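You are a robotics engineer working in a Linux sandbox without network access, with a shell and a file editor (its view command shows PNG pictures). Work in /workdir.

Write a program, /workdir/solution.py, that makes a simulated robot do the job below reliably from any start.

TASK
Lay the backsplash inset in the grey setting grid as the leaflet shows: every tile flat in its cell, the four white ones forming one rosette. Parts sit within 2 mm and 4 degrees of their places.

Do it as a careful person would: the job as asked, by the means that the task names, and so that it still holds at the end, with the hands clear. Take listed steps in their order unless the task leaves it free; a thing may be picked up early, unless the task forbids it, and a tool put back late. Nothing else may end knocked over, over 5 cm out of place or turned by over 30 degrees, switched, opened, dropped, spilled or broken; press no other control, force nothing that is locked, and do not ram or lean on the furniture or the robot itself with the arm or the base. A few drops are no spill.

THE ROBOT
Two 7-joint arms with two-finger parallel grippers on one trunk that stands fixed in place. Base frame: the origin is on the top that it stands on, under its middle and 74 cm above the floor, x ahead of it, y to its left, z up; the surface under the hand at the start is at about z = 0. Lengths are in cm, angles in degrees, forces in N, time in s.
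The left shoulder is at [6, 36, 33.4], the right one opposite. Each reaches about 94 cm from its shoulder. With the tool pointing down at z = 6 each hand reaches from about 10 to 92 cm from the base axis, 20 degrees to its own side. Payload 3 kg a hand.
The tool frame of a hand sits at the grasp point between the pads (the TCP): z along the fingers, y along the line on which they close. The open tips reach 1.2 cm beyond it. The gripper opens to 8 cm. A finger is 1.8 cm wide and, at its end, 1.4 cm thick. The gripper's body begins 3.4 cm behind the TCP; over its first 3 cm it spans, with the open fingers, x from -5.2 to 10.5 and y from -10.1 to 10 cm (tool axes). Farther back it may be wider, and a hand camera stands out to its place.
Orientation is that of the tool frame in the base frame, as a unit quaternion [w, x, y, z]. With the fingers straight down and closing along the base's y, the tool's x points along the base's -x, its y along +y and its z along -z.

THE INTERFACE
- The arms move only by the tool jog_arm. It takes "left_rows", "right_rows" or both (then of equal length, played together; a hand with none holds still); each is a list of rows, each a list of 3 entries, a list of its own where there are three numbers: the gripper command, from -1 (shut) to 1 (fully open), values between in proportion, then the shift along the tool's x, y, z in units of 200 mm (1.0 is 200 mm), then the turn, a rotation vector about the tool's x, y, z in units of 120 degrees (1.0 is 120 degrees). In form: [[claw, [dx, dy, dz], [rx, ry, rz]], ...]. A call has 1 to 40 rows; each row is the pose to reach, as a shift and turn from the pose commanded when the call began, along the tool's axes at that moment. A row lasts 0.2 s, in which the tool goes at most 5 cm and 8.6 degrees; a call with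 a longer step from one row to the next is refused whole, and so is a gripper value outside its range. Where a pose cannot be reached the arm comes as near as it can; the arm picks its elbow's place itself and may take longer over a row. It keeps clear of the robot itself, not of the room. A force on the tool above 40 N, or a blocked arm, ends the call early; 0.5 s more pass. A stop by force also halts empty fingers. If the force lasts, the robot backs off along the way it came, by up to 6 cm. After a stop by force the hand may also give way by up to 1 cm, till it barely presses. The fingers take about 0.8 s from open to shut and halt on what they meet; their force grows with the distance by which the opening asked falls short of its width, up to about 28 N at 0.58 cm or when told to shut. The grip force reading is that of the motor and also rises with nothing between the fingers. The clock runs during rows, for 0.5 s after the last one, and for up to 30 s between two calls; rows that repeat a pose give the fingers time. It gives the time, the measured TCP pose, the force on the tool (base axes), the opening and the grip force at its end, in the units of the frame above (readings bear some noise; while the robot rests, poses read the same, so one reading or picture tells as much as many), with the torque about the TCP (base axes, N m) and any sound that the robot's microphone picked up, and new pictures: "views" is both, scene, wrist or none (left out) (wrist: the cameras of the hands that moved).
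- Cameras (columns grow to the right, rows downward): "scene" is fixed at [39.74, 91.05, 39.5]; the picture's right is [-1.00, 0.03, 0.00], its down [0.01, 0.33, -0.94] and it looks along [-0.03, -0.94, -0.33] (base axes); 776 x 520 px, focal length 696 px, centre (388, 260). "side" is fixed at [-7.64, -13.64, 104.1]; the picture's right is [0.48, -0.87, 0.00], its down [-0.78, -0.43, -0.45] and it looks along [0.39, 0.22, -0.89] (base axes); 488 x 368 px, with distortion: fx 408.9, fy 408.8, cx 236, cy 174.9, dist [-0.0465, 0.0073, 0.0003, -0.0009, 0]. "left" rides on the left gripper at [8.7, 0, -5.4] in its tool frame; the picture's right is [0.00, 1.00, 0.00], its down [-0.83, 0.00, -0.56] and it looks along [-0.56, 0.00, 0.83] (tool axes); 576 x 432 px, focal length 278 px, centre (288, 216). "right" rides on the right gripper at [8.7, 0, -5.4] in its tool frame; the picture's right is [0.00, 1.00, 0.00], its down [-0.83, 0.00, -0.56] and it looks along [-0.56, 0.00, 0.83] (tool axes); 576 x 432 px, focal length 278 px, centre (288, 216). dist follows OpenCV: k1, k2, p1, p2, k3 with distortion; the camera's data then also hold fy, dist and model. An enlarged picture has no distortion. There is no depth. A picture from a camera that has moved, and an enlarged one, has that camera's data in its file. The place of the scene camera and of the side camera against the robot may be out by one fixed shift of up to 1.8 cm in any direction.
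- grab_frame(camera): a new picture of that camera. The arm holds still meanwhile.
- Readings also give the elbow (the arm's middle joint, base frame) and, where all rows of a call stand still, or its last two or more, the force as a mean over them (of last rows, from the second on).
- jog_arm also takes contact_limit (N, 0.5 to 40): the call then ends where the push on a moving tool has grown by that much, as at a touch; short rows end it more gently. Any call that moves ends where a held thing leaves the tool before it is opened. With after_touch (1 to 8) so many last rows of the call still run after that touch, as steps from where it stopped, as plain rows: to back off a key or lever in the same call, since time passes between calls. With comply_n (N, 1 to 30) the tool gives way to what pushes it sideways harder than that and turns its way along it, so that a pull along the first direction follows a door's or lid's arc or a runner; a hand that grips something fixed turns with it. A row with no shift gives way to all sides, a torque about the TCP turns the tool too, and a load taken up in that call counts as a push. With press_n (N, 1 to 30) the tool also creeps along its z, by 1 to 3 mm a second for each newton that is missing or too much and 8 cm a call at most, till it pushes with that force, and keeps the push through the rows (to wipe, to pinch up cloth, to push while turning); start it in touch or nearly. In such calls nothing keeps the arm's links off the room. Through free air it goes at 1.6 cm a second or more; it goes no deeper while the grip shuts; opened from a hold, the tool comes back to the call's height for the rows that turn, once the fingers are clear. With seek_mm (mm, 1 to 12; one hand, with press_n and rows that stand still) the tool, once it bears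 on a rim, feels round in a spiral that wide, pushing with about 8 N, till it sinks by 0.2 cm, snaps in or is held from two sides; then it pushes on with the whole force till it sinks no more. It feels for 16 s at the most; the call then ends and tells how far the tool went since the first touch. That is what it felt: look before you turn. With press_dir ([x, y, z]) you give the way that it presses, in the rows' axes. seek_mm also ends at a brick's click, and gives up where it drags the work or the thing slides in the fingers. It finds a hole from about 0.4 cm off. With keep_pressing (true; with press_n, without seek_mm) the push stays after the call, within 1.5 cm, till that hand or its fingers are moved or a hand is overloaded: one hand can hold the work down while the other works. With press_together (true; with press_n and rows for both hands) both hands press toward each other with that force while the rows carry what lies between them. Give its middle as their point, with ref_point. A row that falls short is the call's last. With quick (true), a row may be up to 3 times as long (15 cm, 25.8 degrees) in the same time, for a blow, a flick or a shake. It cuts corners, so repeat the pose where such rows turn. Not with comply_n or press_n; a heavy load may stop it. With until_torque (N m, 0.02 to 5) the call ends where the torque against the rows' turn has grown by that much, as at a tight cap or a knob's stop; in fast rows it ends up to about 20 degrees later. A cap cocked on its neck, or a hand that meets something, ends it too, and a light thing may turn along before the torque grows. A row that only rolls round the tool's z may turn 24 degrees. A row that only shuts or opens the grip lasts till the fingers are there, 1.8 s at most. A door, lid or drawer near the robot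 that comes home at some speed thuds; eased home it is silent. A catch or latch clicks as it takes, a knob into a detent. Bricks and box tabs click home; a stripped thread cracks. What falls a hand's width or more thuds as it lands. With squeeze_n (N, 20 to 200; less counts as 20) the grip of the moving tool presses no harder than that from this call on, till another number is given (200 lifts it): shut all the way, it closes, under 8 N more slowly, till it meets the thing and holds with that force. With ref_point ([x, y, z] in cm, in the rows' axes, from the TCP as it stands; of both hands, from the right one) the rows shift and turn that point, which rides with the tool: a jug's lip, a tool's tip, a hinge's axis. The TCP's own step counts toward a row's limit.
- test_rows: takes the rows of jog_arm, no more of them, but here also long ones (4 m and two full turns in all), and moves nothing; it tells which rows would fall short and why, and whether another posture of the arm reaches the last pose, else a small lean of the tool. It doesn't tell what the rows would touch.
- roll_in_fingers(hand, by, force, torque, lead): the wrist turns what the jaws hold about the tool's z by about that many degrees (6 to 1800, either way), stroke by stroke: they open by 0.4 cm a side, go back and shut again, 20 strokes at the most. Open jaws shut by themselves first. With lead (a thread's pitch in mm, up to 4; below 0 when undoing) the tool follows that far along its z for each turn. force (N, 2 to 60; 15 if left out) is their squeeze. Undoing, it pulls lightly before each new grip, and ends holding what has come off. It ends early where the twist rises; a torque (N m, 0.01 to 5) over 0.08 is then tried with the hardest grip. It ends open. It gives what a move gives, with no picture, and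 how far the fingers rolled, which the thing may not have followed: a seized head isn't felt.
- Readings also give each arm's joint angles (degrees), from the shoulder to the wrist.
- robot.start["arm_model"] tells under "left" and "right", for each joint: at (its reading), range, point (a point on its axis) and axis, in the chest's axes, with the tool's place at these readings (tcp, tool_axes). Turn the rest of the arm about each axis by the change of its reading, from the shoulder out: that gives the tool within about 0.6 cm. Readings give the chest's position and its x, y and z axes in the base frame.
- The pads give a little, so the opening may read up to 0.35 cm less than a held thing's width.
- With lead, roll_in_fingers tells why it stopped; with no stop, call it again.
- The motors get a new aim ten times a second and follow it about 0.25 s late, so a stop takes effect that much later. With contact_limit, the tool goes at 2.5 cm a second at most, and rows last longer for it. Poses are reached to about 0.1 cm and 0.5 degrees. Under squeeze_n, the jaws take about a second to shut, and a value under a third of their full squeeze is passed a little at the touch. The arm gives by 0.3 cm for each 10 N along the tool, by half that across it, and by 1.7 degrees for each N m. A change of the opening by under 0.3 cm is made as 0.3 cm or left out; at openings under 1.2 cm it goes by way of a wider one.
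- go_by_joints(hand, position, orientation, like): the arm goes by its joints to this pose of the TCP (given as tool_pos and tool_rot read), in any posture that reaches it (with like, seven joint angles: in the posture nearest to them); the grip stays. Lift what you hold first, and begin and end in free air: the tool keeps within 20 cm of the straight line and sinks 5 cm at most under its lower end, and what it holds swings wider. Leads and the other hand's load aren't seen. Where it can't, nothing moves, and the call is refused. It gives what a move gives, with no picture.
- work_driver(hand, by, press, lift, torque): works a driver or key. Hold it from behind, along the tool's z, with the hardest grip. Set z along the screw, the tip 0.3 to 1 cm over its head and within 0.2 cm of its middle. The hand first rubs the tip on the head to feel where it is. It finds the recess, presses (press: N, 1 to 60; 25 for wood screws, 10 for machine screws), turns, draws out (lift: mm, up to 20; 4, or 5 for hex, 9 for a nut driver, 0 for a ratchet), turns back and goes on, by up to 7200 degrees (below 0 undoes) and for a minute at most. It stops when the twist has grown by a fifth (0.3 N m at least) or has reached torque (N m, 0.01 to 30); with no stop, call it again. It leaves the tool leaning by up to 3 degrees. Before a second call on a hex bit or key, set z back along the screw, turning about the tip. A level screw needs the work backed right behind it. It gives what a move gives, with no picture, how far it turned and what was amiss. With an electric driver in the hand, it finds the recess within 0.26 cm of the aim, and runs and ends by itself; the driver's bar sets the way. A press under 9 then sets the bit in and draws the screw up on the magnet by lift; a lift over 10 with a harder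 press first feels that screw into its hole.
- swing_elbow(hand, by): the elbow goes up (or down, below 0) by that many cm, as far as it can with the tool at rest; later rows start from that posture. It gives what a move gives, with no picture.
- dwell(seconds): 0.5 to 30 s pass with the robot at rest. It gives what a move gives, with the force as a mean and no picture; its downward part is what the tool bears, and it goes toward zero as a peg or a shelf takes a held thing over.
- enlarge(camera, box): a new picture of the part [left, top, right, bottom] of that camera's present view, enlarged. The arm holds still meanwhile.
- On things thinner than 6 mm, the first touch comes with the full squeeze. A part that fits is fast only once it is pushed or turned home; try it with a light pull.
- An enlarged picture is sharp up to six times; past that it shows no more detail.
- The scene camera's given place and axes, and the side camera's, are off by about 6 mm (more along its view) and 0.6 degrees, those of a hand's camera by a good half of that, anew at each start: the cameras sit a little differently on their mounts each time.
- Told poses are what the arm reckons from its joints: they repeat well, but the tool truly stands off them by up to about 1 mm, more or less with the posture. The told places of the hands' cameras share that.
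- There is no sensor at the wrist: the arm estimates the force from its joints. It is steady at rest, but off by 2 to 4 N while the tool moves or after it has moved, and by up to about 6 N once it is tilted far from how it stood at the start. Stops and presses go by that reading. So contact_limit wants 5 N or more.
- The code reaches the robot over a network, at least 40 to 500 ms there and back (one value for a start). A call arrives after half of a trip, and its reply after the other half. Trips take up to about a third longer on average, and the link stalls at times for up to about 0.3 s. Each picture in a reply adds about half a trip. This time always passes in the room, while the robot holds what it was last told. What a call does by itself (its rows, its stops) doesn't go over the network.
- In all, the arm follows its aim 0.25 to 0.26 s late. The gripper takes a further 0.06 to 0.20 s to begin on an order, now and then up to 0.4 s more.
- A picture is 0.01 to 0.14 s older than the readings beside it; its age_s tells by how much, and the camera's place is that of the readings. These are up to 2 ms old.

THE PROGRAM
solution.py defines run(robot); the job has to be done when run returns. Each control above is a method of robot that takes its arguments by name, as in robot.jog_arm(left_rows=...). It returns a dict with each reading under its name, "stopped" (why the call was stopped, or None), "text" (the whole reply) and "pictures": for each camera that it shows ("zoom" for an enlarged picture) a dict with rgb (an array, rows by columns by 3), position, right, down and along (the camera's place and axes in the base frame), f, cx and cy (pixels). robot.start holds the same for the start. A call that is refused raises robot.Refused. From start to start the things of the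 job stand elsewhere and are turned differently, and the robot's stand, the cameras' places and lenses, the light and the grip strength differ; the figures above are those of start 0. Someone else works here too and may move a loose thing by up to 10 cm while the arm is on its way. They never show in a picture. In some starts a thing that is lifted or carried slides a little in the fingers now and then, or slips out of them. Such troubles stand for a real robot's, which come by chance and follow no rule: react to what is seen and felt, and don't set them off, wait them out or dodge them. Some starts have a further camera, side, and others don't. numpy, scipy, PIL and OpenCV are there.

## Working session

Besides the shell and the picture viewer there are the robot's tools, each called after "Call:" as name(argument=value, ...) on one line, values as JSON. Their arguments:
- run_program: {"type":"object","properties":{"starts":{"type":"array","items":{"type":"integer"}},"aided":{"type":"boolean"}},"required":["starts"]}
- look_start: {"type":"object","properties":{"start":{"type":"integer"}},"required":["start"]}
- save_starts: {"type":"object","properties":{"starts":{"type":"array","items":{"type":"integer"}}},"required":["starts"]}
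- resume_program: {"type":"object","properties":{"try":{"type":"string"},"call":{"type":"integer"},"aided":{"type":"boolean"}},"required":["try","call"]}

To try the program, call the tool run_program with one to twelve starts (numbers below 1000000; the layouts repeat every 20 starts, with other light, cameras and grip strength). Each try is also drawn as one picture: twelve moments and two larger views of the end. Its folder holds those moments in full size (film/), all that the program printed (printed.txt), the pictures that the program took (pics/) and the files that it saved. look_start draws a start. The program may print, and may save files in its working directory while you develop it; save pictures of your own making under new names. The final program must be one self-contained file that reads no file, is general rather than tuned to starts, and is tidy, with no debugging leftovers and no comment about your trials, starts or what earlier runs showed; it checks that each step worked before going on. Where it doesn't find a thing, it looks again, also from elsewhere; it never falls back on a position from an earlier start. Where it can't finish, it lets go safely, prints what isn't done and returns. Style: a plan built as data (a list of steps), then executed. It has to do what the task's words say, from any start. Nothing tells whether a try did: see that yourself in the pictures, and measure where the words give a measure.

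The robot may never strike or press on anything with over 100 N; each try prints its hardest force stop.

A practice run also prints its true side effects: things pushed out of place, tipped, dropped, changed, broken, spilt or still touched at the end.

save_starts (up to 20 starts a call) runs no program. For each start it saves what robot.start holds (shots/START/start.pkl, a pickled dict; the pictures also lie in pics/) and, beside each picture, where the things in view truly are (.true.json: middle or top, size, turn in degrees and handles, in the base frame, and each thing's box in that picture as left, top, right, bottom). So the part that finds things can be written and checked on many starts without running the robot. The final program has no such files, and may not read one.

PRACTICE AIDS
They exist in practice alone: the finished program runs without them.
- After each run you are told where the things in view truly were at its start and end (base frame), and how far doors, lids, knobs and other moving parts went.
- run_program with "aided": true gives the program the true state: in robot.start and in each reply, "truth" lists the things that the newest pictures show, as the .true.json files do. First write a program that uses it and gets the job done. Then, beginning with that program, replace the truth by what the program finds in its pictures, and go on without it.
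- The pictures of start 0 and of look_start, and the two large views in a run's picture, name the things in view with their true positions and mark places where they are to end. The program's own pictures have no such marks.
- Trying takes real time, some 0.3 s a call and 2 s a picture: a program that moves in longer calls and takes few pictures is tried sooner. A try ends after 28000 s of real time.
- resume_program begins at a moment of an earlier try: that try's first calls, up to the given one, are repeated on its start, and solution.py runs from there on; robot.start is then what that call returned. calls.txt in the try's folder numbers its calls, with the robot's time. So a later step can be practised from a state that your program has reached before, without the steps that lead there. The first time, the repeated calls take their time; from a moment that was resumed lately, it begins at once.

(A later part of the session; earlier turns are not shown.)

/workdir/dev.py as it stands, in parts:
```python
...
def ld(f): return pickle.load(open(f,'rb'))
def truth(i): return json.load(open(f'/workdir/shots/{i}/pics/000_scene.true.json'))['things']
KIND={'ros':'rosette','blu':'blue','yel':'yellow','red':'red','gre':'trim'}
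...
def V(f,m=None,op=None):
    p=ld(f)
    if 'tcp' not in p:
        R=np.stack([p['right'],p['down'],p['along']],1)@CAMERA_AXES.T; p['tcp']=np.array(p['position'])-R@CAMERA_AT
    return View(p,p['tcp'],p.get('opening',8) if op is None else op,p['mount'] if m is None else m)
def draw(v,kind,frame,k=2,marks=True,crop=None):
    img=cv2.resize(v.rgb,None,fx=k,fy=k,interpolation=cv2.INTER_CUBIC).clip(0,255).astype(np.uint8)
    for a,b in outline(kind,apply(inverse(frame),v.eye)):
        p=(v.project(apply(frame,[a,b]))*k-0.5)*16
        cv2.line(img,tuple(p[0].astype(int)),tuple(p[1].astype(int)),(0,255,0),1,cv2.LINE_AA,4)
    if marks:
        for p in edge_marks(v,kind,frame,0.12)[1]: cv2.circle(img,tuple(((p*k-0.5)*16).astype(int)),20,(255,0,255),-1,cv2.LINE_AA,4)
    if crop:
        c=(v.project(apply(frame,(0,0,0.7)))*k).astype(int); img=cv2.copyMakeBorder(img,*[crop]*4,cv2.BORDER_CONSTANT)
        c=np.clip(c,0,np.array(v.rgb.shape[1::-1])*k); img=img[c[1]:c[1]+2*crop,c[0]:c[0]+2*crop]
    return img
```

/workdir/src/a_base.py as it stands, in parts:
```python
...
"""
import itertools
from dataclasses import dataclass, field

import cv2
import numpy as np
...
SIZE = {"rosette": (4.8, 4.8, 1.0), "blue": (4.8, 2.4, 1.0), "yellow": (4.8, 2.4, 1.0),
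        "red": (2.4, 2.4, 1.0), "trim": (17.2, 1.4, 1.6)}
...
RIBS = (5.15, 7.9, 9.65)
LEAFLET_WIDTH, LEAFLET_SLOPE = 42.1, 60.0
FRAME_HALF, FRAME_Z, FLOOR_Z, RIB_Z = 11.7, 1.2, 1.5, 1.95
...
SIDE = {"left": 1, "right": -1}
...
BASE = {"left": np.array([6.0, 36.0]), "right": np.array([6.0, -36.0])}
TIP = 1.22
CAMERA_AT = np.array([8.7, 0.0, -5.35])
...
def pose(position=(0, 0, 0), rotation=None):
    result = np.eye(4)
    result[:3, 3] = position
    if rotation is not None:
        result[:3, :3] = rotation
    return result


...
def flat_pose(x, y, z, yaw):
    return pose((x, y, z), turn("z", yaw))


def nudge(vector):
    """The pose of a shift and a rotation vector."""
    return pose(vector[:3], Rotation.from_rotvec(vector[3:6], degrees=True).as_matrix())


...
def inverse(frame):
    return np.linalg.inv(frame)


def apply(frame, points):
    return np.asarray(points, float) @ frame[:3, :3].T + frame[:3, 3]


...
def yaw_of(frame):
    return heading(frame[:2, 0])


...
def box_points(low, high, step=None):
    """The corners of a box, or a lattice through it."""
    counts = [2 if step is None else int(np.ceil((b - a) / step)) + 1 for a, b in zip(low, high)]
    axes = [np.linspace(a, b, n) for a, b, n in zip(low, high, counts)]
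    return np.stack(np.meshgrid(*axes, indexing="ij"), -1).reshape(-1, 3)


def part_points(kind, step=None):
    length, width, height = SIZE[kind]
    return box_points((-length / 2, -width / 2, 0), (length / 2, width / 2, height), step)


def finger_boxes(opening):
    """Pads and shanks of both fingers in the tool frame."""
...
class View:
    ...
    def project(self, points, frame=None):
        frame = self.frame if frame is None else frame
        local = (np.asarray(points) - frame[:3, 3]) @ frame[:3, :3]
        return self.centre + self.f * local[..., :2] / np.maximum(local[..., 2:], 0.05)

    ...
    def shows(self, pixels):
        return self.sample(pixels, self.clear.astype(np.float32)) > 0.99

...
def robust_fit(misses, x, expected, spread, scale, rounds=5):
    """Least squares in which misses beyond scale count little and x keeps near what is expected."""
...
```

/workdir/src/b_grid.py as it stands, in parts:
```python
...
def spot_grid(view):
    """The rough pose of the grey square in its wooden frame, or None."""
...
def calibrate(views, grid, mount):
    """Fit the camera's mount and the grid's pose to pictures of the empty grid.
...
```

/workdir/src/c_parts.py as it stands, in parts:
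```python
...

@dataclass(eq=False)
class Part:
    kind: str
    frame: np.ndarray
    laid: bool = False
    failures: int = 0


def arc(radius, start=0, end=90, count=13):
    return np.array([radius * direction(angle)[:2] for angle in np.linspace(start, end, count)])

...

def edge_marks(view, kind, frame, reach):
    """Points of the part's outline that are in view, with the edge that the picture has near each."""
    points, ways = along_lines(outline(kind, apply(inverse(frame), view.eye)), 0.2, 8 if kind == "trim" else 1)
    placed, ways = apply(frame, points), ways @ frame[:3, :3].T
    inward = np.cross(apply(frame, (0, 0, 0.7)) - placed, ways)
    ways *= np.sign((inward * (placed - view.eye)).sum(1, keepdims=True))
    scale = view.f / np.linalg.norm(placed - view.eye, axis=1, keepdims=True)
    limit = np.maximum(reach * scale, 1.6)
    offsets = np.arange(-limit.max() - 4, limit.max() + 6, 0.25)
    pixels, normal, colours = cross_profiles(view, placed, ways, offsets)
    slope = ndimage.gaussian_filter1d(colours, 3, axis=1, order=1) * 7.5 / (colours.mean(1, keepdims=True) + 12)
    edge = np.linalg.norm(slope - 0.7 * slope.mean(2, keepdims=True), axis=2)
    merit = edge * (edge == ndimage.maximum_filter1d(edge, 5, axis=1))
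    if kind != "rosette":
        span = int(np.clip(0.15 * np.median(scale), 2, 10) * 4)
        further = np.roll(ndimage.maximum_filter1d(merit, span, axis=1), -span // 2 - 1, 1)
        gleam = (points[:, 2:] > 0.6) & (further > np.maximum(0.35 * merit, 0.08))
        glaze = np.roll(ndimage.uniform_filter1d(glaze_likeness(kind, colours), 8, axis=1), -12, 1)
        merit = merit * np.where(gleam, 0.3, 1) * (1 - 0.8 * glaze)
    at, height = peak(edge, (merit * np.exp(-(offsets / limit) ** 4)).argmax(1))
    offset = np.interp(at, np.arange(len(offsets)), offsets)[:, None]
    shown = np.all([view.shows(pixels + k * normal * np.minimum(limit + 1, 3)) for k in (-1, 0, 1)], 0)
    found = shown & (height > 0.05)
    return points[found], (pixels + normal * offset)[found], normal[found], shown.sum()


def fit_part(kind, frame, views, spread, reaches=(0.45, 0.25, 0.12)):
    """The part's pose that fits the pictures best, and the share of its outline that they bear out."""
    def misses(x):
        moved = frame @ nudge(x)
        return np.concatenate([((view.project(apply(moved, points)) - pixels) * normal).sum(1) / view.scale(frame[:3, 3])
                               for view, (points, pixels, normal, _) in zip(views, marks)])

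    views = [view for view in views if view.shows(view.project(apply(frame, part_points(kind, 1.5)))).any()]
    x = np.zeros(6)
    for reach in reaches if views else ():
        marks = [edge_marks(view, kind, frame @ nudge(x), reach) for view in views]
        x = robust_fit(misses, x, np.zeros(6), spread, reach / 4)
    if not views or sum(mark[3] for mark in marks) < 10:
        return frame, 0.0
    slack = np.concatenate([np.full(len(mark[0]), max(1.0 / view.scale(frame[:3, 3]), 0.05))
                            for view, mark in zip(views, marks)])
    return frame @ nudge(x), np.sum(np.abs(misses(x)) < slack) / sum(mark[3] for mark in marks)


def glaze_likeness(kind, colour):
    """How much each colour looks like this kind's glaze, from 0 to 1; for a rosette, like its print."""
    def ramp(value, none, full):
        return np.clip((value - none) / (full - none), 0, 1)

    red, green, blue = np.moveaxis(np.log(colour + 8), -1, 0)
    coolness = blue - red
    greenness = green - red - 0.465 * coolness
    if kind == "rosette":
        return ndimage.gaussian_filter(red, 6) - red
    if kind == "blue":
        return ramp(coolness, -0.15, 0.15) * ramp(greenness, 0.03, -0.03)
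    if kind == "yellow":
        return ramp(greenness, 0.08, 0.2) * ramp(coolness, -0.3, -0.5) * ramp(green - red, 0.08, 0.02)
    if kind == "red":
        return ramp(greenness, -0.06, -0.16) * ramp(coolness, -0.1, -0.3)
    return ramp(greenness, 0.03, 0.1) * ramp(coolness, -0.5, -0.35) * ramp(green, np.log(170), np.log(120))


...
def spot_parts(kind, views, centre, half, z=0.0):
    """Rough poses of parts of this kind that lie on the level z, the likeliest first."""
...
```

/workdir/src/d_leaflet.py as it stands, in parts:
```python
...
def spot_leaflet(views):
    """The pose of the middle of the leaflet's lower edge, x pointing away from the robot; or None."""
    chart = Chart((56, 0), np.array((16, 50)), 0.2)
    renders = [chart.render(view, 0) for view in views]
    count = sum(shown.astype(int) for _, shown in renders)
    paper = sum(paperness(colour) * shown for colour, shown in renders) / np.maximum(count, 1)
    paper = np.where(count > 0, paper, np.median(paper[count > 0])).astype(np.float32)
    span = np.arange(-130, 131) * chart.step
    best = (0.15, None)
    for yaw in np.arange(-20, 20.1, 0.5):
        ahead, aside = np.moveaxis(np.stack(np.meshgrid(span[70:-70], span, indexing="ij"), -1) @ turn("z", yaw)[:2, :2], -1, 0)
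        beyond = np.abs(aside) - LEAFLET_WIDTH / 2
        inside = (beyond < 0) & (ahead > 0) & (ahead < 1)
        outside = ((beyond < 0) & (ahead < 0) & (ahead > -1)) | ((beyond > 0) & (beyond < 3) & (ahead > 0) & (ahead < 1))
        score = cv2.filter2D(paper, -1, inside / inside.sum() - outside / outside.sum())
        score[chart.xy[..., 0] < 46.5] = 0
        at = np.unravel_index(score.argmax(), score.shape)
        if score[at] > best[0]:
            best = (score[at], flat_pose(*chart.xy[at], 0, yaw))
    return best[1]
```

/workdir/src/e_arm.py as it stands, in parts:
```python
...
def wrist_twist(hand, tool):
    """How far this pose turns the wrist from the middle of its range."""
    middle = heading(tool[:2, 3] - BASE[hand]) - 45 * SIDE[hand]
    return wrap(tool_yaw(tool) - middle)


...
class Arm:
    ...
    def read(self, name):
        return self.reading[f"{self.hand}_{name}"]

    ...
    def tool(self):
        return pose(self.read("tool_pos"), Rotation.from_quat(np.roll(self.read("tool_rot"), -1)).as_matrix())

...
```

View /workdir/tmp/m.png

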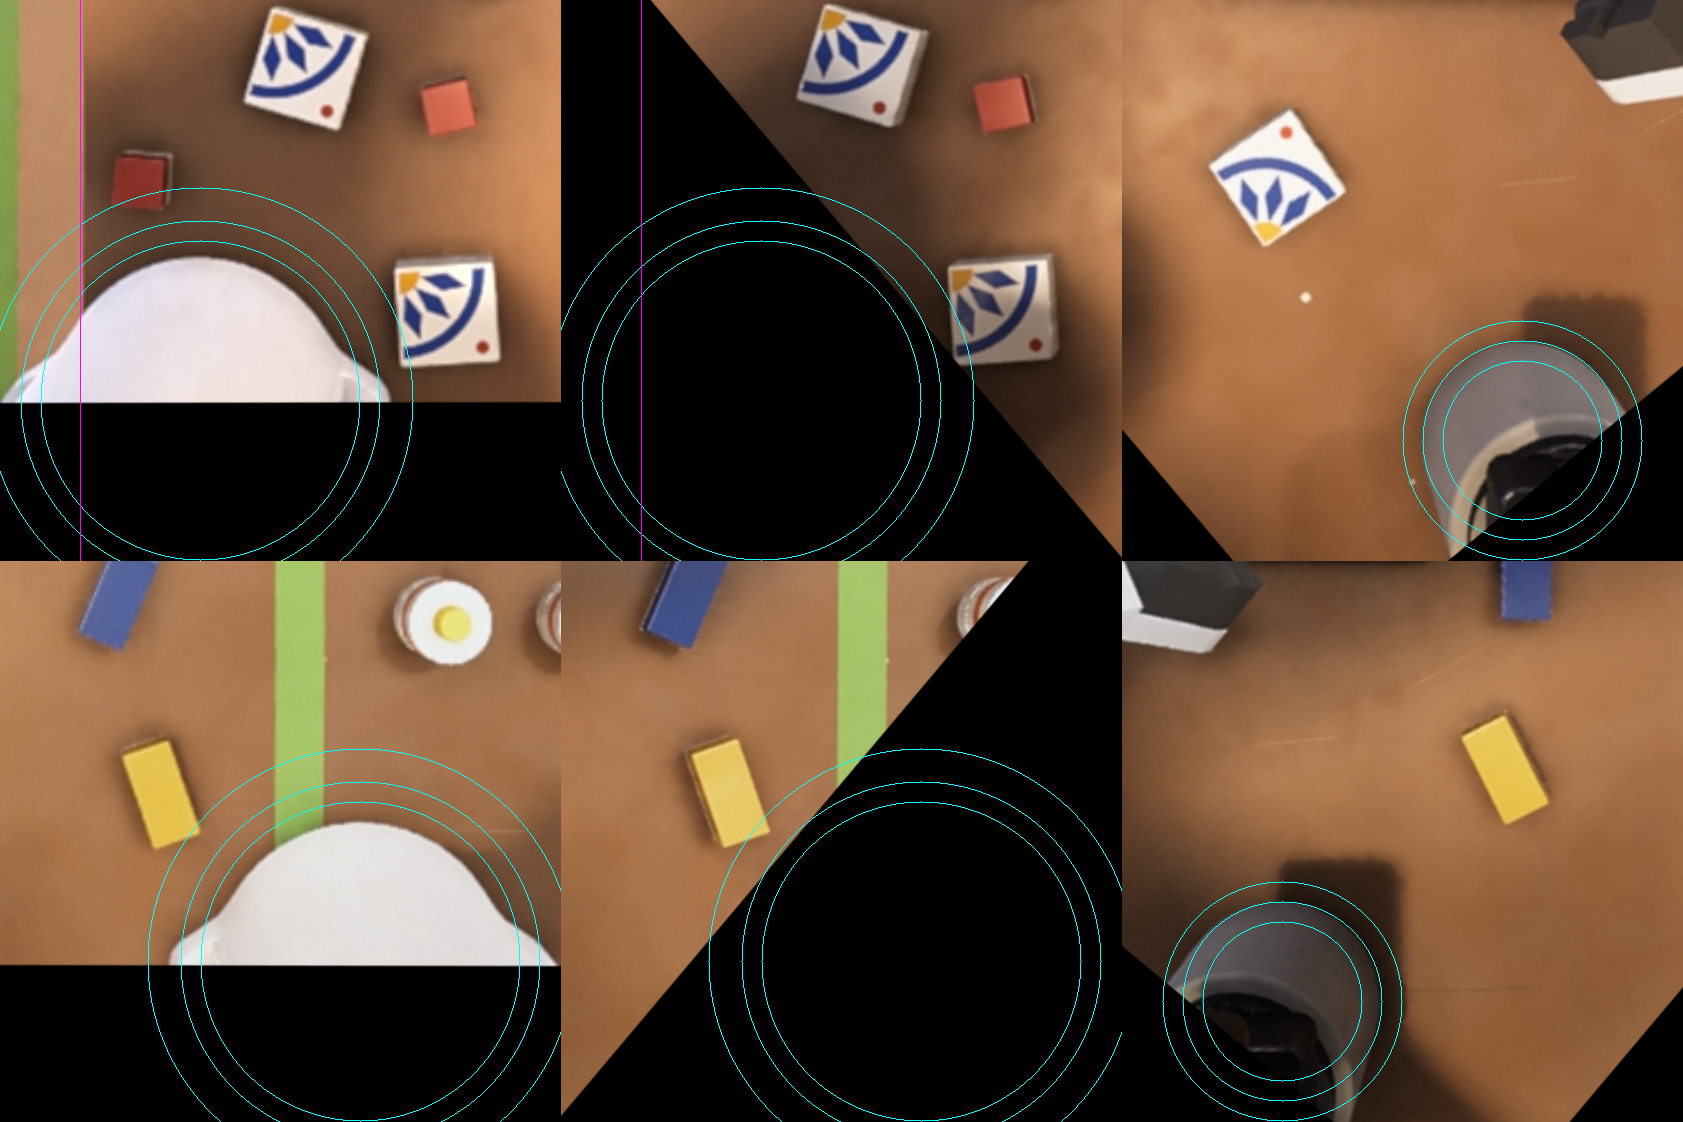

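```bash
cd /workdir && python - <<'EOF'
s=open('src/a_base.py').read()
s=s.replace("import itertools\nfrom dataclasses import dataclass, field\n","import itertools\nfrom dataclasses import dataclass\nfrom functools import lru_cache\n")
open('src/a_base.py','w').write(s)
s=open('src/c_parts.py').read()
s=s.replace('''    laid: bool = False
    failures: int = 0
''','''    laid: bool = False
''')
a=s.index("def fit_part("); b=s.index("def glaze_likeness(")
s=s[:a]+'''def fit_part(kind, frame, views, spread, reaches=(0.45, 0.25, 0.12), lowest=0.0):
    """The part's pose that fits the pictures best, and the share of its outline that they bear out.

    The spread tells how far each shift and turn may be off.  Edges under the lowest height are left out.
    """
    def misses(x):
        moved = frame @ nudge(x)
        return np.concatenate([((view.project(apply(moved, mark.points)) - mark.pixels) * mark.normals).sum(1) / scale
                               for view, mark, scale in zip(views, marks, scales)])

    views = [view for view in views if view.shows(view.project(apply(frame, part_points(kind, 1.5)))).any()]
    if not views:
        return frame, 0.0
    scales = [view.scale(frame[:3, 3]) for view in views]
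    x = np.zeros(6)
    for reach in reaches:
        marks = [edge_marks(view, kind, frame @ nudge(x), reach, lowest) for view in views]
        x = robust_fit(lambda x: misses(x)[np.concatenate([mark.found for mark in marks])], x, 0, spread, reach / 4)
    slack = np.concatenate([np.full(len(mark.found), max(1 / scale, 0.06)) for mark, scale in zip(marks, scales)])
    good = np.concatenate([mark.found for mark in marks]) & (np.abs(misses(x)) < slack)
    lengthwise = np.concatenate([mark.lengthwise for mark in marks])
    shares = [good[group].mean() for group in (lengthwise, ~lengthwise) if group.sum() > 5]
    return frame @ nudge(x), min(shares, default=0.0)


'''+s[b:]
s=s.replace('''def edge_marks(view, kind, frame, reach):''','''@dataclass
class Marks:
    points: np.ndarray
    lengthwise: np.ndarray
    pixels: np.ndarray
    normals: np.ndarray
    found: np.ndarray


def edge_marks(view, kind, frame, reach, lowest=0.0):''')
s=s.replace('''    placed, ways = apply(frame, points), ways @ frame[:3, :3].T
''','''    lengthwise = np.abs(ways[:, 0]) > 0.7
    placed, ways = apply(frame, points), ways @ frame[:3, :3].T
''')
s=s.replace('''    found = shown & (height > 0.05)
    return points[found], (pixels + normal * offset)[found], normal[found], shown.sum()
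''','''    shown &= points[:, 2] >= lowest
    return Marks(*(column[shown] for column in (points, lengthwise, pixels + normal * offset, normal, height > 0.05)))
''')
open('src/c_parts.py','w').write(s)
s=open('dev.py').read()
s=s.replace("for p in edge_marks(v,kind,frame,0.12)[1]:","mk=edge_marks(v,kind,frame,0.12)\n        for p in mk.pixels[mk.found]:")
open('dev.py','w').write(s)
s=open('src/d_leaflet.py').read()
s=s.replace("best = (score[at], flat_pose(*chart.xy[at], 0, yaw))","best = (score[at], flat_pose(*chart.xy[at], 0, yaw) @ pose((-0.5, 0, 0)))")
open('src/d_leaflet.py','w').write(s)
EOF
cat > src/f_table.py <<'EOF'

# ---------------------------------------------------------------- what stands on the table

@lru_cache(maxsize=None)
def finger_points(opening):
    return np.concatenate([box_points(low, high, 0.5) for low, high in finger_boxes(opening)])


BODY_POINTS = np.concatenate([box_points(low, high, 1.7) for low, high in (
    ((-2.2, -10.1, -6), (2.2, 10.1, -3.4)), ((-3.1, -10, -10.4), (3.1, 10, -6)),
    ((-5.3, -1.7, -8.5), (-2.7, 1.7, -5)), ((7.5, -2.2, -7), (9.4, 2.2, -3.4)),
    ((9.4, -2.2, -8), (10.6, 2.2, -4.9)), ((-4.5, -4.5, -22), (4.5, 4.5, -18)))])


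def box_gap(points, frame, low, high):
    local = (points - frame[:3, 3]) @ frame[:3, :3]
    return np.linalg.norm(np.maximum(np.maximum(low - local, local - high), 0), axis=1).min(initial=99)


def part_gap(points, part):
    length, width, height = SIZE[part.kind]
    return box_gap(points, part.frame, np.array([-length / 2, -width / 2, 0]), np.array([length / 2, width / 2, height]))


def within_reach(hand, tool):
    """Whether the wrist would be neither too near its shoulder nor too far from it, nor twisted too much."""
    flange = tool[:3, 3] - 21 * tool[:3, 2] - np.r_[BASE[hand], SHOULDER_Z]
    outward = flange - tool[:3, 2] * (flange @ tool[:3, 2])
    span = np.linalg.norm(flange - 8.8 * outward / np.linalg.norm(outward))
    return 22.5 < span < 70.5 and abs(wrist_twist(hand, tool)) < 155


class Table:
    """The grid, the leaflet and the parts as last seen, and how much room they leave."""

    def __init__(self):
        self.grid = self.leaflet = None
        self.parts = []

    def loose(self, kind=None):
        return [part for part in self.parts if not part.laid and kind in (None, part.kind)]

    def scenery_gap(self, points):
        """Room to the leaflet and to the next job's things, less a margin."""
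        x, y, z = points.T
        ahead, aside, _ = apply(inverse(self.leaflet), points).T
        slope = np.radians(LEAFLET_SLOPE)
        leaflet = np.max([z * np.cos(slope) - ahead * np.sin(slope), np.abs(aside) - LEAFLET_WIDTH / 2, z - 28], 0)
        next_job = [np.max([y - right, near - x, z - top], 0).min() for near, right, top in NEXT_JOB]
        return min(leaflet.min() - 0.4, *next_job)

    def low_gap(self, points, ignore=()):
        """Room to the grid and to the parts."""
        points = points[points[:, 2] < 6]
        if not len(points):
            return 3.0
        gaps = [box_gap(points, self.grid, np.array([-half, -half, 0]), np.array([half, half, top]))
                for half, top in ((FRAME_HALF, FRAME_Z), (RIBS[2] + 0.2, RIB_Z))]
        middle = points[:, :2].mean(0)
        spread = np.linalg.norm(points[:, :2] - middle, axis=1).max() + 3
        gaps += [part_gap(points, part) for part in self.parts if part not in ignore
                 and np.linalg.norm(part.frame[:2, 3] - middle) < spread + SIZE[part.kind][0]]
        return min(*gaps, 3.0)

    def gap(self, points, ignore=()):
        """Room round a part at these points."""
        feet = [(np.linalg.norm((points[:, :2] - base) / BASE_FOOT, axis=1).min() - 1) * BASE_FOOT[0]
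                for base in BASE.values()]
        post = np.linalg.norm(points[:, :2], axis=1).min() - POST_RADIUS
        return min(*feet, post, self.scenery_gap(points), self.low_gap(points, ignore))

    def hand_gap(self, tool, opening, ignore=()):
        """Room round the hand, which has to keep further off the robot's own feet."""
        body, fingers = apply(tool, BODY_POINTS), apply(tool, finger_points(round(opening, 1)))
        points = np.concatenate([body, fingers])
        feet = [np.linalg.norm(points[:, :2] - base, axis=1).min() - BASE_KEEP_OFF for base in BASE.values()]
        room = min(*feet, np.linalg.norm(points[:, :2], axis=1).min() - POST_KEEP_OFF, self.scenery_gap(points))
        if room < 0 or points[:, 2].min() < 0.1:
            return min(room, points[:, 2].min() - 0.1)
        return min(room + 0.2, self.low_gap(fingers, ignore), self.low_gap(body, ignore) - 0.3)
EOF
python - <<'EOF'
s=open('/workdir/src/a_base.py').read()
s=s.replace('TIP = 1.22','''SHOULDER_Z, BASE_FOOT, POST_RADIUS = 33.4, np.array([7.4, 9.7]), 5.0
BASE_KEEP_OFF, POST_KEEP_OFF = 10.8, 8.0
TABLE_EDGE = 41.9
NEXT_JOB = ((0, -37.6, 3.8), (0, -43.5, 7.5), (48, -43.5, 30))
TIP = 1.22''')
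open('/workdir/src/a_base.py','w').write(s)
EOF
cat > t_det.py <<'EOF'
exec(open('dev.py').read())
cal=ld('tmp/cal.pkl')
ids=[int(a) for a in sys.argv[1:]] or range(20)
out={}
for i in ids:
    vs=[V(f'data/{i}/{h}_{n}.pkl',cal[i,h][1]) for h in SIDE for n in ('top','side','base','trim')]
    T=truth(i); line=f'{i}: '; errs=[]; parts=[]
    leaf=spot_leaflet([V(f'data/{i}/right_leaf.pkl',cal[i,'right'][1]),vs[0],vs[4]])
    for k in SIZE:
        fr=spot_parts(k,vs,(31,1),np.array((28,42)))
        res=[fit_part(k,f,vs,(0.5,0.5,0.01,0.01,0.01,8)) for f in fr[:5]]
        line+=f'{k[:3]} '+' '.join('%.2f'%q+('' if q>0.7 and n<4 else '(%.0f,%.0f)'%tuple(f[:2,3])) for n,(f,q) in enumerate(res))+' | '
        parts+=[(k,f) for f,q in res[:4]]
        for t in T:
            if KIND[t['name'][:3]]!=k: continue
            d=[np.linalg.norm(f[:2,3]-t['centre'][:2]) for f,q in res[:4]]
            if not d or min(d)>0.3: line+=f"MISS {t['centre']} {min(d+[99]):.2f} "; continue
    print(line); out[i]=(cal[i,'right'][0],leaf,parts)
pickle.dump(out,open('tmp/layouts.pkl','wb'))
EOF
python t_det.py
```

```text
0: ros 0.97 1.00 0.97 0.93 0.13(33,-17) | blu 0.86 0.83 0.74 0.68(22,-12) 0.39(23,31) | yel 0.75 0.79 0.80 0.82 | red 0.69(36,19) 0.59(38,30) 0.82 0.89 0.22(58,-25) | tri 0.89 0.89 0.83 0.86 | 
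1: ros 1.00 0.99 0.89 0.95 0.08(34,-27) | blu 0.79 0.78 0.90 0.75 0.38(14,12) | yel 0.88 0.86 0.90 0.81 | red 0.86 0.66(32,38) 0.84 0.80 | tri 0.90 0.80 0.81 0.94 | 
2: ros 0.86 0.96 0.87 0.86 0.40(55,-11) | blu 0.67(32,-33) 0.74 0.69(18,-7) 0.81 0.06(11,38) | yel 0.74 0.74 0.74 0.70(32,-13) | red 0.78 0.60(24,32) 0.77 0.49(28,32) | tri 0.40(54,27) 0.70(40,-20) 0.81 0.85 0.00(47,-33) | 
3: ros 0.78 0.83 0.88 0.85 0.18(25,-23) | blu 0.69(25,-24) 0.73 0.70(33,-18) 0.66(34,-30) 0.35(16,11) | yel 0.85 0.87 0.68(32,-23) 0.76 | red 0.41(38,20) 0.67(30,35) 0.76 0.79 | tri 0.84 0.75 0.70 0.86 | 
4: ros 0.96 0.88 0.78 0.83 0.11(47,12) | blu 0.89 0.81 0.62(23,-17) 0.66(23,-11) 0.36(32,21) | yel 0.85 0.67(15,-11) 0.89 0.69(33,-11) | red 0.68(38,25) 0.82 0.69(40,31) 0.89 | tri 0.85 0.76 0.78 0.64(42,-21) | 
5: ros 0.88 0.97 1.00 0.96 0.15(23,-21) | blu 0.89 0.78 0.80 0.88 0.42(23,29) | yel 0.64(22,-19) 0.93 0.74 0.86 | red 0.80 0.76 0.82 0.79 | tri 0.98 0.79 0.69(39,-20) 0.78 0.00(48,-33) | 
6: ros 0.95 0.94 0.93 0.99 0.32(57,-1) | blu 0.56(10,-17) 0.81 0.95 0.80 0.28(16,19) | yel 0.82 0.91 0.80 0.75 | red 0.80 0.80 0.81 0.73 | tri 1.00 0.67(40,-20) 0.95 0.79 | 
7: ros 0.87 0.99 0.99 0.88 0.05(57,-18) | blu 0.85 0.80 0.80 0.80 0.35(22,29) | yel 0.80 0.85 0.73 0.85 | red 0.70(38,23) 0.50(18,36) 0.81 0.74 | tri 0.91 0.81 0.97 0.87 0.21(48,-33) | 
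8: ros 0.67(18,22) 0.63(17,31) 0.83 0.65(27,30) 0.09(32,17) | blu 0.64(22,-24) 0.70(30,-33) 0.88 0.81 0.28(17,31) | yel 0.78 0.81 0.89 0.84 | red 0.73 0.77 0.69(31,37) 0.63(36,31) | tri 0.85 0.83 0.75 0.84 | 
9: ros 0.55(23,30) 0.54(33,31) 0.58(16,20) 0.66(27,21) 0.29(57,-4) | blu 0.92 0.53(16,-5) 0.67(28,-20) 0.81 0.23(16,20) | yel 0.60(18,-16) 0.73 0.79 0.79 | red 0.49(37,19) 0.65(22,36) 0.50(17,37) 0.73 | tri 0.90 0.79 0.60(48,27) 0.61(44,30) | 
10: ros 0.98 1.00 1.00 0.99 0.10(34,-32) | blu 0.71 0.67(19,-19) 0.77 0.85 0.30(12,13) | yel 0.49(20,-25) 0.64(16,-6) 0.65(29,-25) 0.81 | red 0.88 0.83 0.68(38,38) 0.92 | tri 0.93 0.83 0.93 0.91 | 
11: ros 0.69(20,18) 0.47(16,29) 0.61(24,31) 0.47(32,22) 0.15(32,-18) | MISS [24.0, 30.6, 0.5] 0.35 blu 0.96 0.74 0.59(17,-11) 0.70(33,-19) 0.35(32,21) | yel 0.62(25,-19) 0.70 0.62(30,-24) 0.59(30,-11) | red 0.94 0.60(10,24) 0.56(38,25) 0.63(31,31) | tri 0.78 0.38(44,27) 0.77 0.33(47,27) | 
12: ros 0.96 0.76 0.90 0.94 0.09(21,40) | blu 0.82 0.81 0.58(17,-22) 0.78 0.31(16,15) | yel 0.78 0.66(23,-28) 0.71 0.86 | red 0.51(35,21) 0.59(21,37) 0.65(21,28) 0.78 | tri 0.95 0.78 0.73 0.84 0.06(45,-30) | 
13: ros 0.97 1.00 0.94 1.00 0.02(22,40) | blu 0.88 0.88 0.99 0.89 0.41(30,22) | yel 0.94 0.84 0.91 0.74 | red 0.78 0.91 0.85 0.99 | tri 1.00 0.87 0.86 0.71 | 
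14: ros 0.94 0.84 0.94 0.90 0.13(43,3) | blu 0.81 0.72 0.56(16,1) 0.85 0.38(32,23) | yel 0.70(17,-24) 0.79 0.68(17,-8) 0.72 | red 0.72 0.58(37,30) 0.75 0.67(31,30) | tri 0.90 0.75 0.81 0.69(42,29) | 
15: ros 0.98 0.96 0.96 0.99 0.18(43,4) | blu 0.88 0.74 0.83 0.64(22,-13) 0.36(29,21) | yel 0.71 0.75 0.58(26,-23) 0.83 | red 0.66(38,25) 0.66(39,30) 0.78 0.61(18,37) | tri 0.91 1.00 0.75 0.90 | 
16: ros 0.77 0.79 0.88 0.84 0.10(33,-10) | blu 0.72 0.75 0.67(26,-31) 0.66(33,-18) 0.37(31,23) | yel 0.64(17,-26) 0.83 0.74 0.71 | red 0.77 0.67(27,38) 0.92 0.67(36,32) | tri 0.78 0.91 0.67(40,-22) 0.78 | 
17: ros 0.96 0.97 1.00 0.99 0.05(26,-14) | blu 0.79 0.72 0.89 0.82 0.30(36,31) | yel 0.94 0.82 0.81 0.72 | red 0.80 0.80 0.83 0.74 | tri 0.94 0.97 0.72 0.60(46,-26) 0.00(50,25) | 
18: ros 0.88 0.97 0.83 0.97 0.00(11,-16) | blu 0.85 0.88 0.88 0.76 0.38(33,21) | yel 0.68(20,-18) 0.62(26,-34) 0.81 0.60(29,-12) 0.26(25,-33) | red 0.71 0.83 0.55(21,38) 0.79 | tri 0.62(43,27) 0.89 0.73 0.97 | 
19: ros 0.93 0.98 1.00 0.99 0.33(57,-1) | blu 0.56(17,-21) 0.85 0.76 0.64(20,-12) 0.22(14,21) | yel 0.74 0.89 0.76 0.67(29,-12) | red 0.82 0.71 0.71 0.80 | tri 0.84 0.75 0.83 0.74 | 
```

```bash
cd /workdir && cat > t_cal.py <<'EOF'
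exec(open('dev.py').read())
out={}; R=[]
for i in range(20):
  for h in ('right','left'):
    m=np.zeros(6); vs=[V(f'data/{i}/{h}_top.pkl',m)]
    g=spot_grid(vs[0])
    g,m,q=calibrate(vs,g,m)
    vs+=[V(f'data/{i}/{h}_{k}.pkl',m) for k in sys.argv[1:]]
    g,m,q=calibrate(vs,g,m)
    out[i,h]=(g,m); R.append(np.r_[g[:2,3],yaw_of(g),q,m])
R=np.array(R); print(R.mean(0),R.std(0),R[:,3].min(),np.abs(R[:,2]).max())
pickle.dump(out,open('tmp/cal.pkl','wb'))
EOF
python t_cal.py side base trim leaf cal1 cal2 cal4 & python t_cal.py side base trim leaf cal0 cal1 cal2 cal3 cal4; wait; python t_det.py | cut -c1-250
```

```text
[34.203  3.804  0.012  0.901  0.012 -0.014  0.027 -0.009  0.009 -0.023] [0.032 0.04  0.052 0.03  0.172 0.197 0.429 0.236 0.25  0.203] 0.8475291780481748 0.1355598323896841
[34.204  3.805  0.008  0.904  0.011 -0.011  0.03  -0.008  0.008 -0.022] [0.031 0.039 0.054 0.031 0.171 0.199 0.428 0.234 0.249 0.204] 0.8392961876832845 0.143655912399477
0: ros 0.87 1.00 0.99 0.97 0.11(33,-17) | blu 0.97 0.83 0.79 0.75 0.38(23,31) | yel 0.88 1.00 0.92 0.94 | red 0.70(36,19) 0.69(38,30) 0.79 0.89 0.39(58,-25) | tri 0.85 0.92 0.88 0.89 | 
1: ros 0.88 0.97 0.99 0.99 0.09(32,-27) | blu 0.67(16,-19) 0.95 0.90 0.75 0.34(14,11) | yel 0.76 0.92 0.84 0.87 | red 0.81 0.83 0.88 0.88 | tri 0.93 0.76 0.95 0.86 | 
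2: ros 0.77 0.75 0.89 0.83 0.29(55,-11) | blu 0.67(32,-33) 0.76 0.67(18,-7) 0.61(34,-19) 0.06(12,38) | yel 0.80 0.71 0.65(31,-25) 0.77 | red 0.62(38,19) 0.71 0.77 0.61(28,32) | tri 0.54(54,27) 0.48(43,28) 0.65(40,-20) 0.75 0.00(48,-33) | MISS [54.7, 
3: ros 0.99 0.96 0.97 0.95 0.15(25,-23) | blu 0.88 0.72 0.77 0.61(34,-30) 0.37(16,11) | yel 0.98 0.65(35,-36) 0.81 0.72 | red 0.37(38,20) 0.75 0.76 0.81 | tri 1.00 0.94 0.76 0.82 | 
4: ros 0.89 0.85 0.97 0.95 0.41(55,-8) | blu 0.79 1.00 0.86 0.78 0.39(32,21) | yel 0.94 0.68(15,-11) 0.91 0.71 | red 0.68(38,25) 0.63(40,31) 0.78 0.83 0.14(18,33) | tri 0.85 0.83 0.91 0.80 | 
5: ros 0.94 1.00 1.00 0.99 0.12(22,-21) | blu 0.81 0.94 0.80 0.88 0.42(23,29) | yel 0.79 0.92 0.76 0.73 | red 0.71 0.84 0.83 0.90 | tri 0.83 1.00 0.71 0.84 0.00(48,-33) | 
6: ros 0.99 0.93 0.99 0.99 0.32(57,-1) | blu 0.53(10,-17) 0.81 0.88 0.80 0.32(16,19) | yel 0.62(17,-19) 0.80 0.85 0.78 | red 0.81 0.80 0.88 0.69(36,38) | tri 0.99 0.78 0.93 0.93 | 
7: ros 1.00 0.99 1.00 1.00 0.05(34,-27) | blu 0.78 0.76 0.79 0.98 0.26(22,29) | yel 0.78 0.78 0.74 0.89 | red 0.76 0.44(18,36) 0.81 0.90 | tri 1.00 0.87 1.00 0.91 0.22(48,-33) | 
8: ros 0.96 1.00 0.99 0.97 0.11(43,5) | blu 0.74 0.92 0.67(30,-33) 0.80 0.37(17,31) | yel 0.95 0.86 0.91 0.88 | red 0.83 0.89 0.82 0.67(36,31) | tri 0.91 0.98 0.91 0.80 | 
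9: ros 0.85 0.92 0.93 0.95 0.28(57,-4) | blu 0.87 0.75 0.76 0.72 0.26(16,20) | yel 0.62(18,-16) 0.73 0.73 0.88 | red 0.70(37,19) 0.78 0.75 0.50(17,37) | tri 1.00 0.88 0.83 0.79 | 
10: ros 1.00 1.00 1.00 1.00 0.11(32,-32) | blu 0.74 0.70(33,-33) 0.76 0.87 0.30(12,13) | yel 0.62(19,-25) 0.68(16,-6) 0.69(29,-25) 0.80 | red 0.87 0.83 0.93 0.94 | tri 0.83 0.94 0.93 0.89 | 
11: ros 0.92 0.99 0.98 0.83 0.17(43,5) | blu 0.93 0.81 0.88 0.90 0.23(32,21) | yel 0.74 0.69(22,-28) 0.79 0.70(30,-11) | red 0.89 0.80 0.68(10,25) 0.69(32,31) | tri 0.88 0.78 0.78 0.95 | 
12: ros 0.97 0.99 0.97 0.98 0.09(21,40) | blu 0.86 0.86 0.86 0.63(41,-12) 0.33(16,15) | yel 0.89 0.76 0.83 0.84 | red 0.64(35,21) 0.59(21,37) 0.86 0.81 | tri 1.00 0.92 0.81 0.94 0.02(45,-30) | 
13: ros 1.00 0.95 1.00 0.97 0.02(22,40) | blu 0.89 0.86 0.88 0.89 0.37(30,22) | yel 0.89 0.87 0.92 0.79 | red 0.77 0.91 0.92 0.99 | tri 0.87 1.00 0.71 0.85 | 
14: ros 0.99 0.98 0.96 0.99 0.18(43,5) | blu 0.85 0.69(16,1) 0.72 0.72 0.39(32,23) | yel 0.75 0.85 0.88 0.72 | red 0.83 0.73 0.83 0.69(31,30) | tri 1.00 0.94 0.79 0.91 | 
15: ros 0.95 0.98 0.96 0.98 0.16(43,4) | blu 0.82 0.75 0.88 0.58(22,-13) 0.34(29,21) | yel 0.67(17,-18) 0.74 0.78 0.88 | red 0.74 0.52(39,30) 0.67(18,37) 0.76 | tri 0.88 0.90 0.94 0.88 | 
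16: ros 0.94 0.92 0.98 0.96 0.09(33,-10) | blu 0.88 0.52(14,-0) 0.70(26,-31) 0.70 0.38(31,23) | yel 0.67(17,-26) 0.73 0.84 0.81 | red 0.67(37,26) 0.78 0.92 0.77 | tri 0.78 0.99 1.00 0.93 | 
17: ros 0.98 0.99 1.00 1.00 0.12(22,12) | blu 0.88 0.90 0.73 0.86 0.27(36,31) | yel 0.83 0.86 0.89 0.91 | red 0.81 0.82 0.84 0.70(18,38) | tri 0.94 0.96 0.80 0.60(46,-26) 0.08(42,-28) | 
18: ros 1.00 0.96 1.00 1.00 0.00(11,-16) | blu 0.74 0.88 0.88 0.77 0.27(32,21) | yel 0.75 0.62(26,-34) 0.81 0.78 0.24(25,-33) | red 0.86 0.74 0.53(21,38) 0.89 | tri 0.64(43,27) 0.98 0.73 1.00 | 
19: ros 0.93 1.00 0.99 1.00 0.06(33,-17) | blu 0.75 0.78 0.85 0.64(20,-12) 0.23(14,21) | yel 0.79 0.83 0.73 0.79 | red 0.81 0.78 0.73 0.74 | tri 0.99 0.95 0.89 0.82 | 
```

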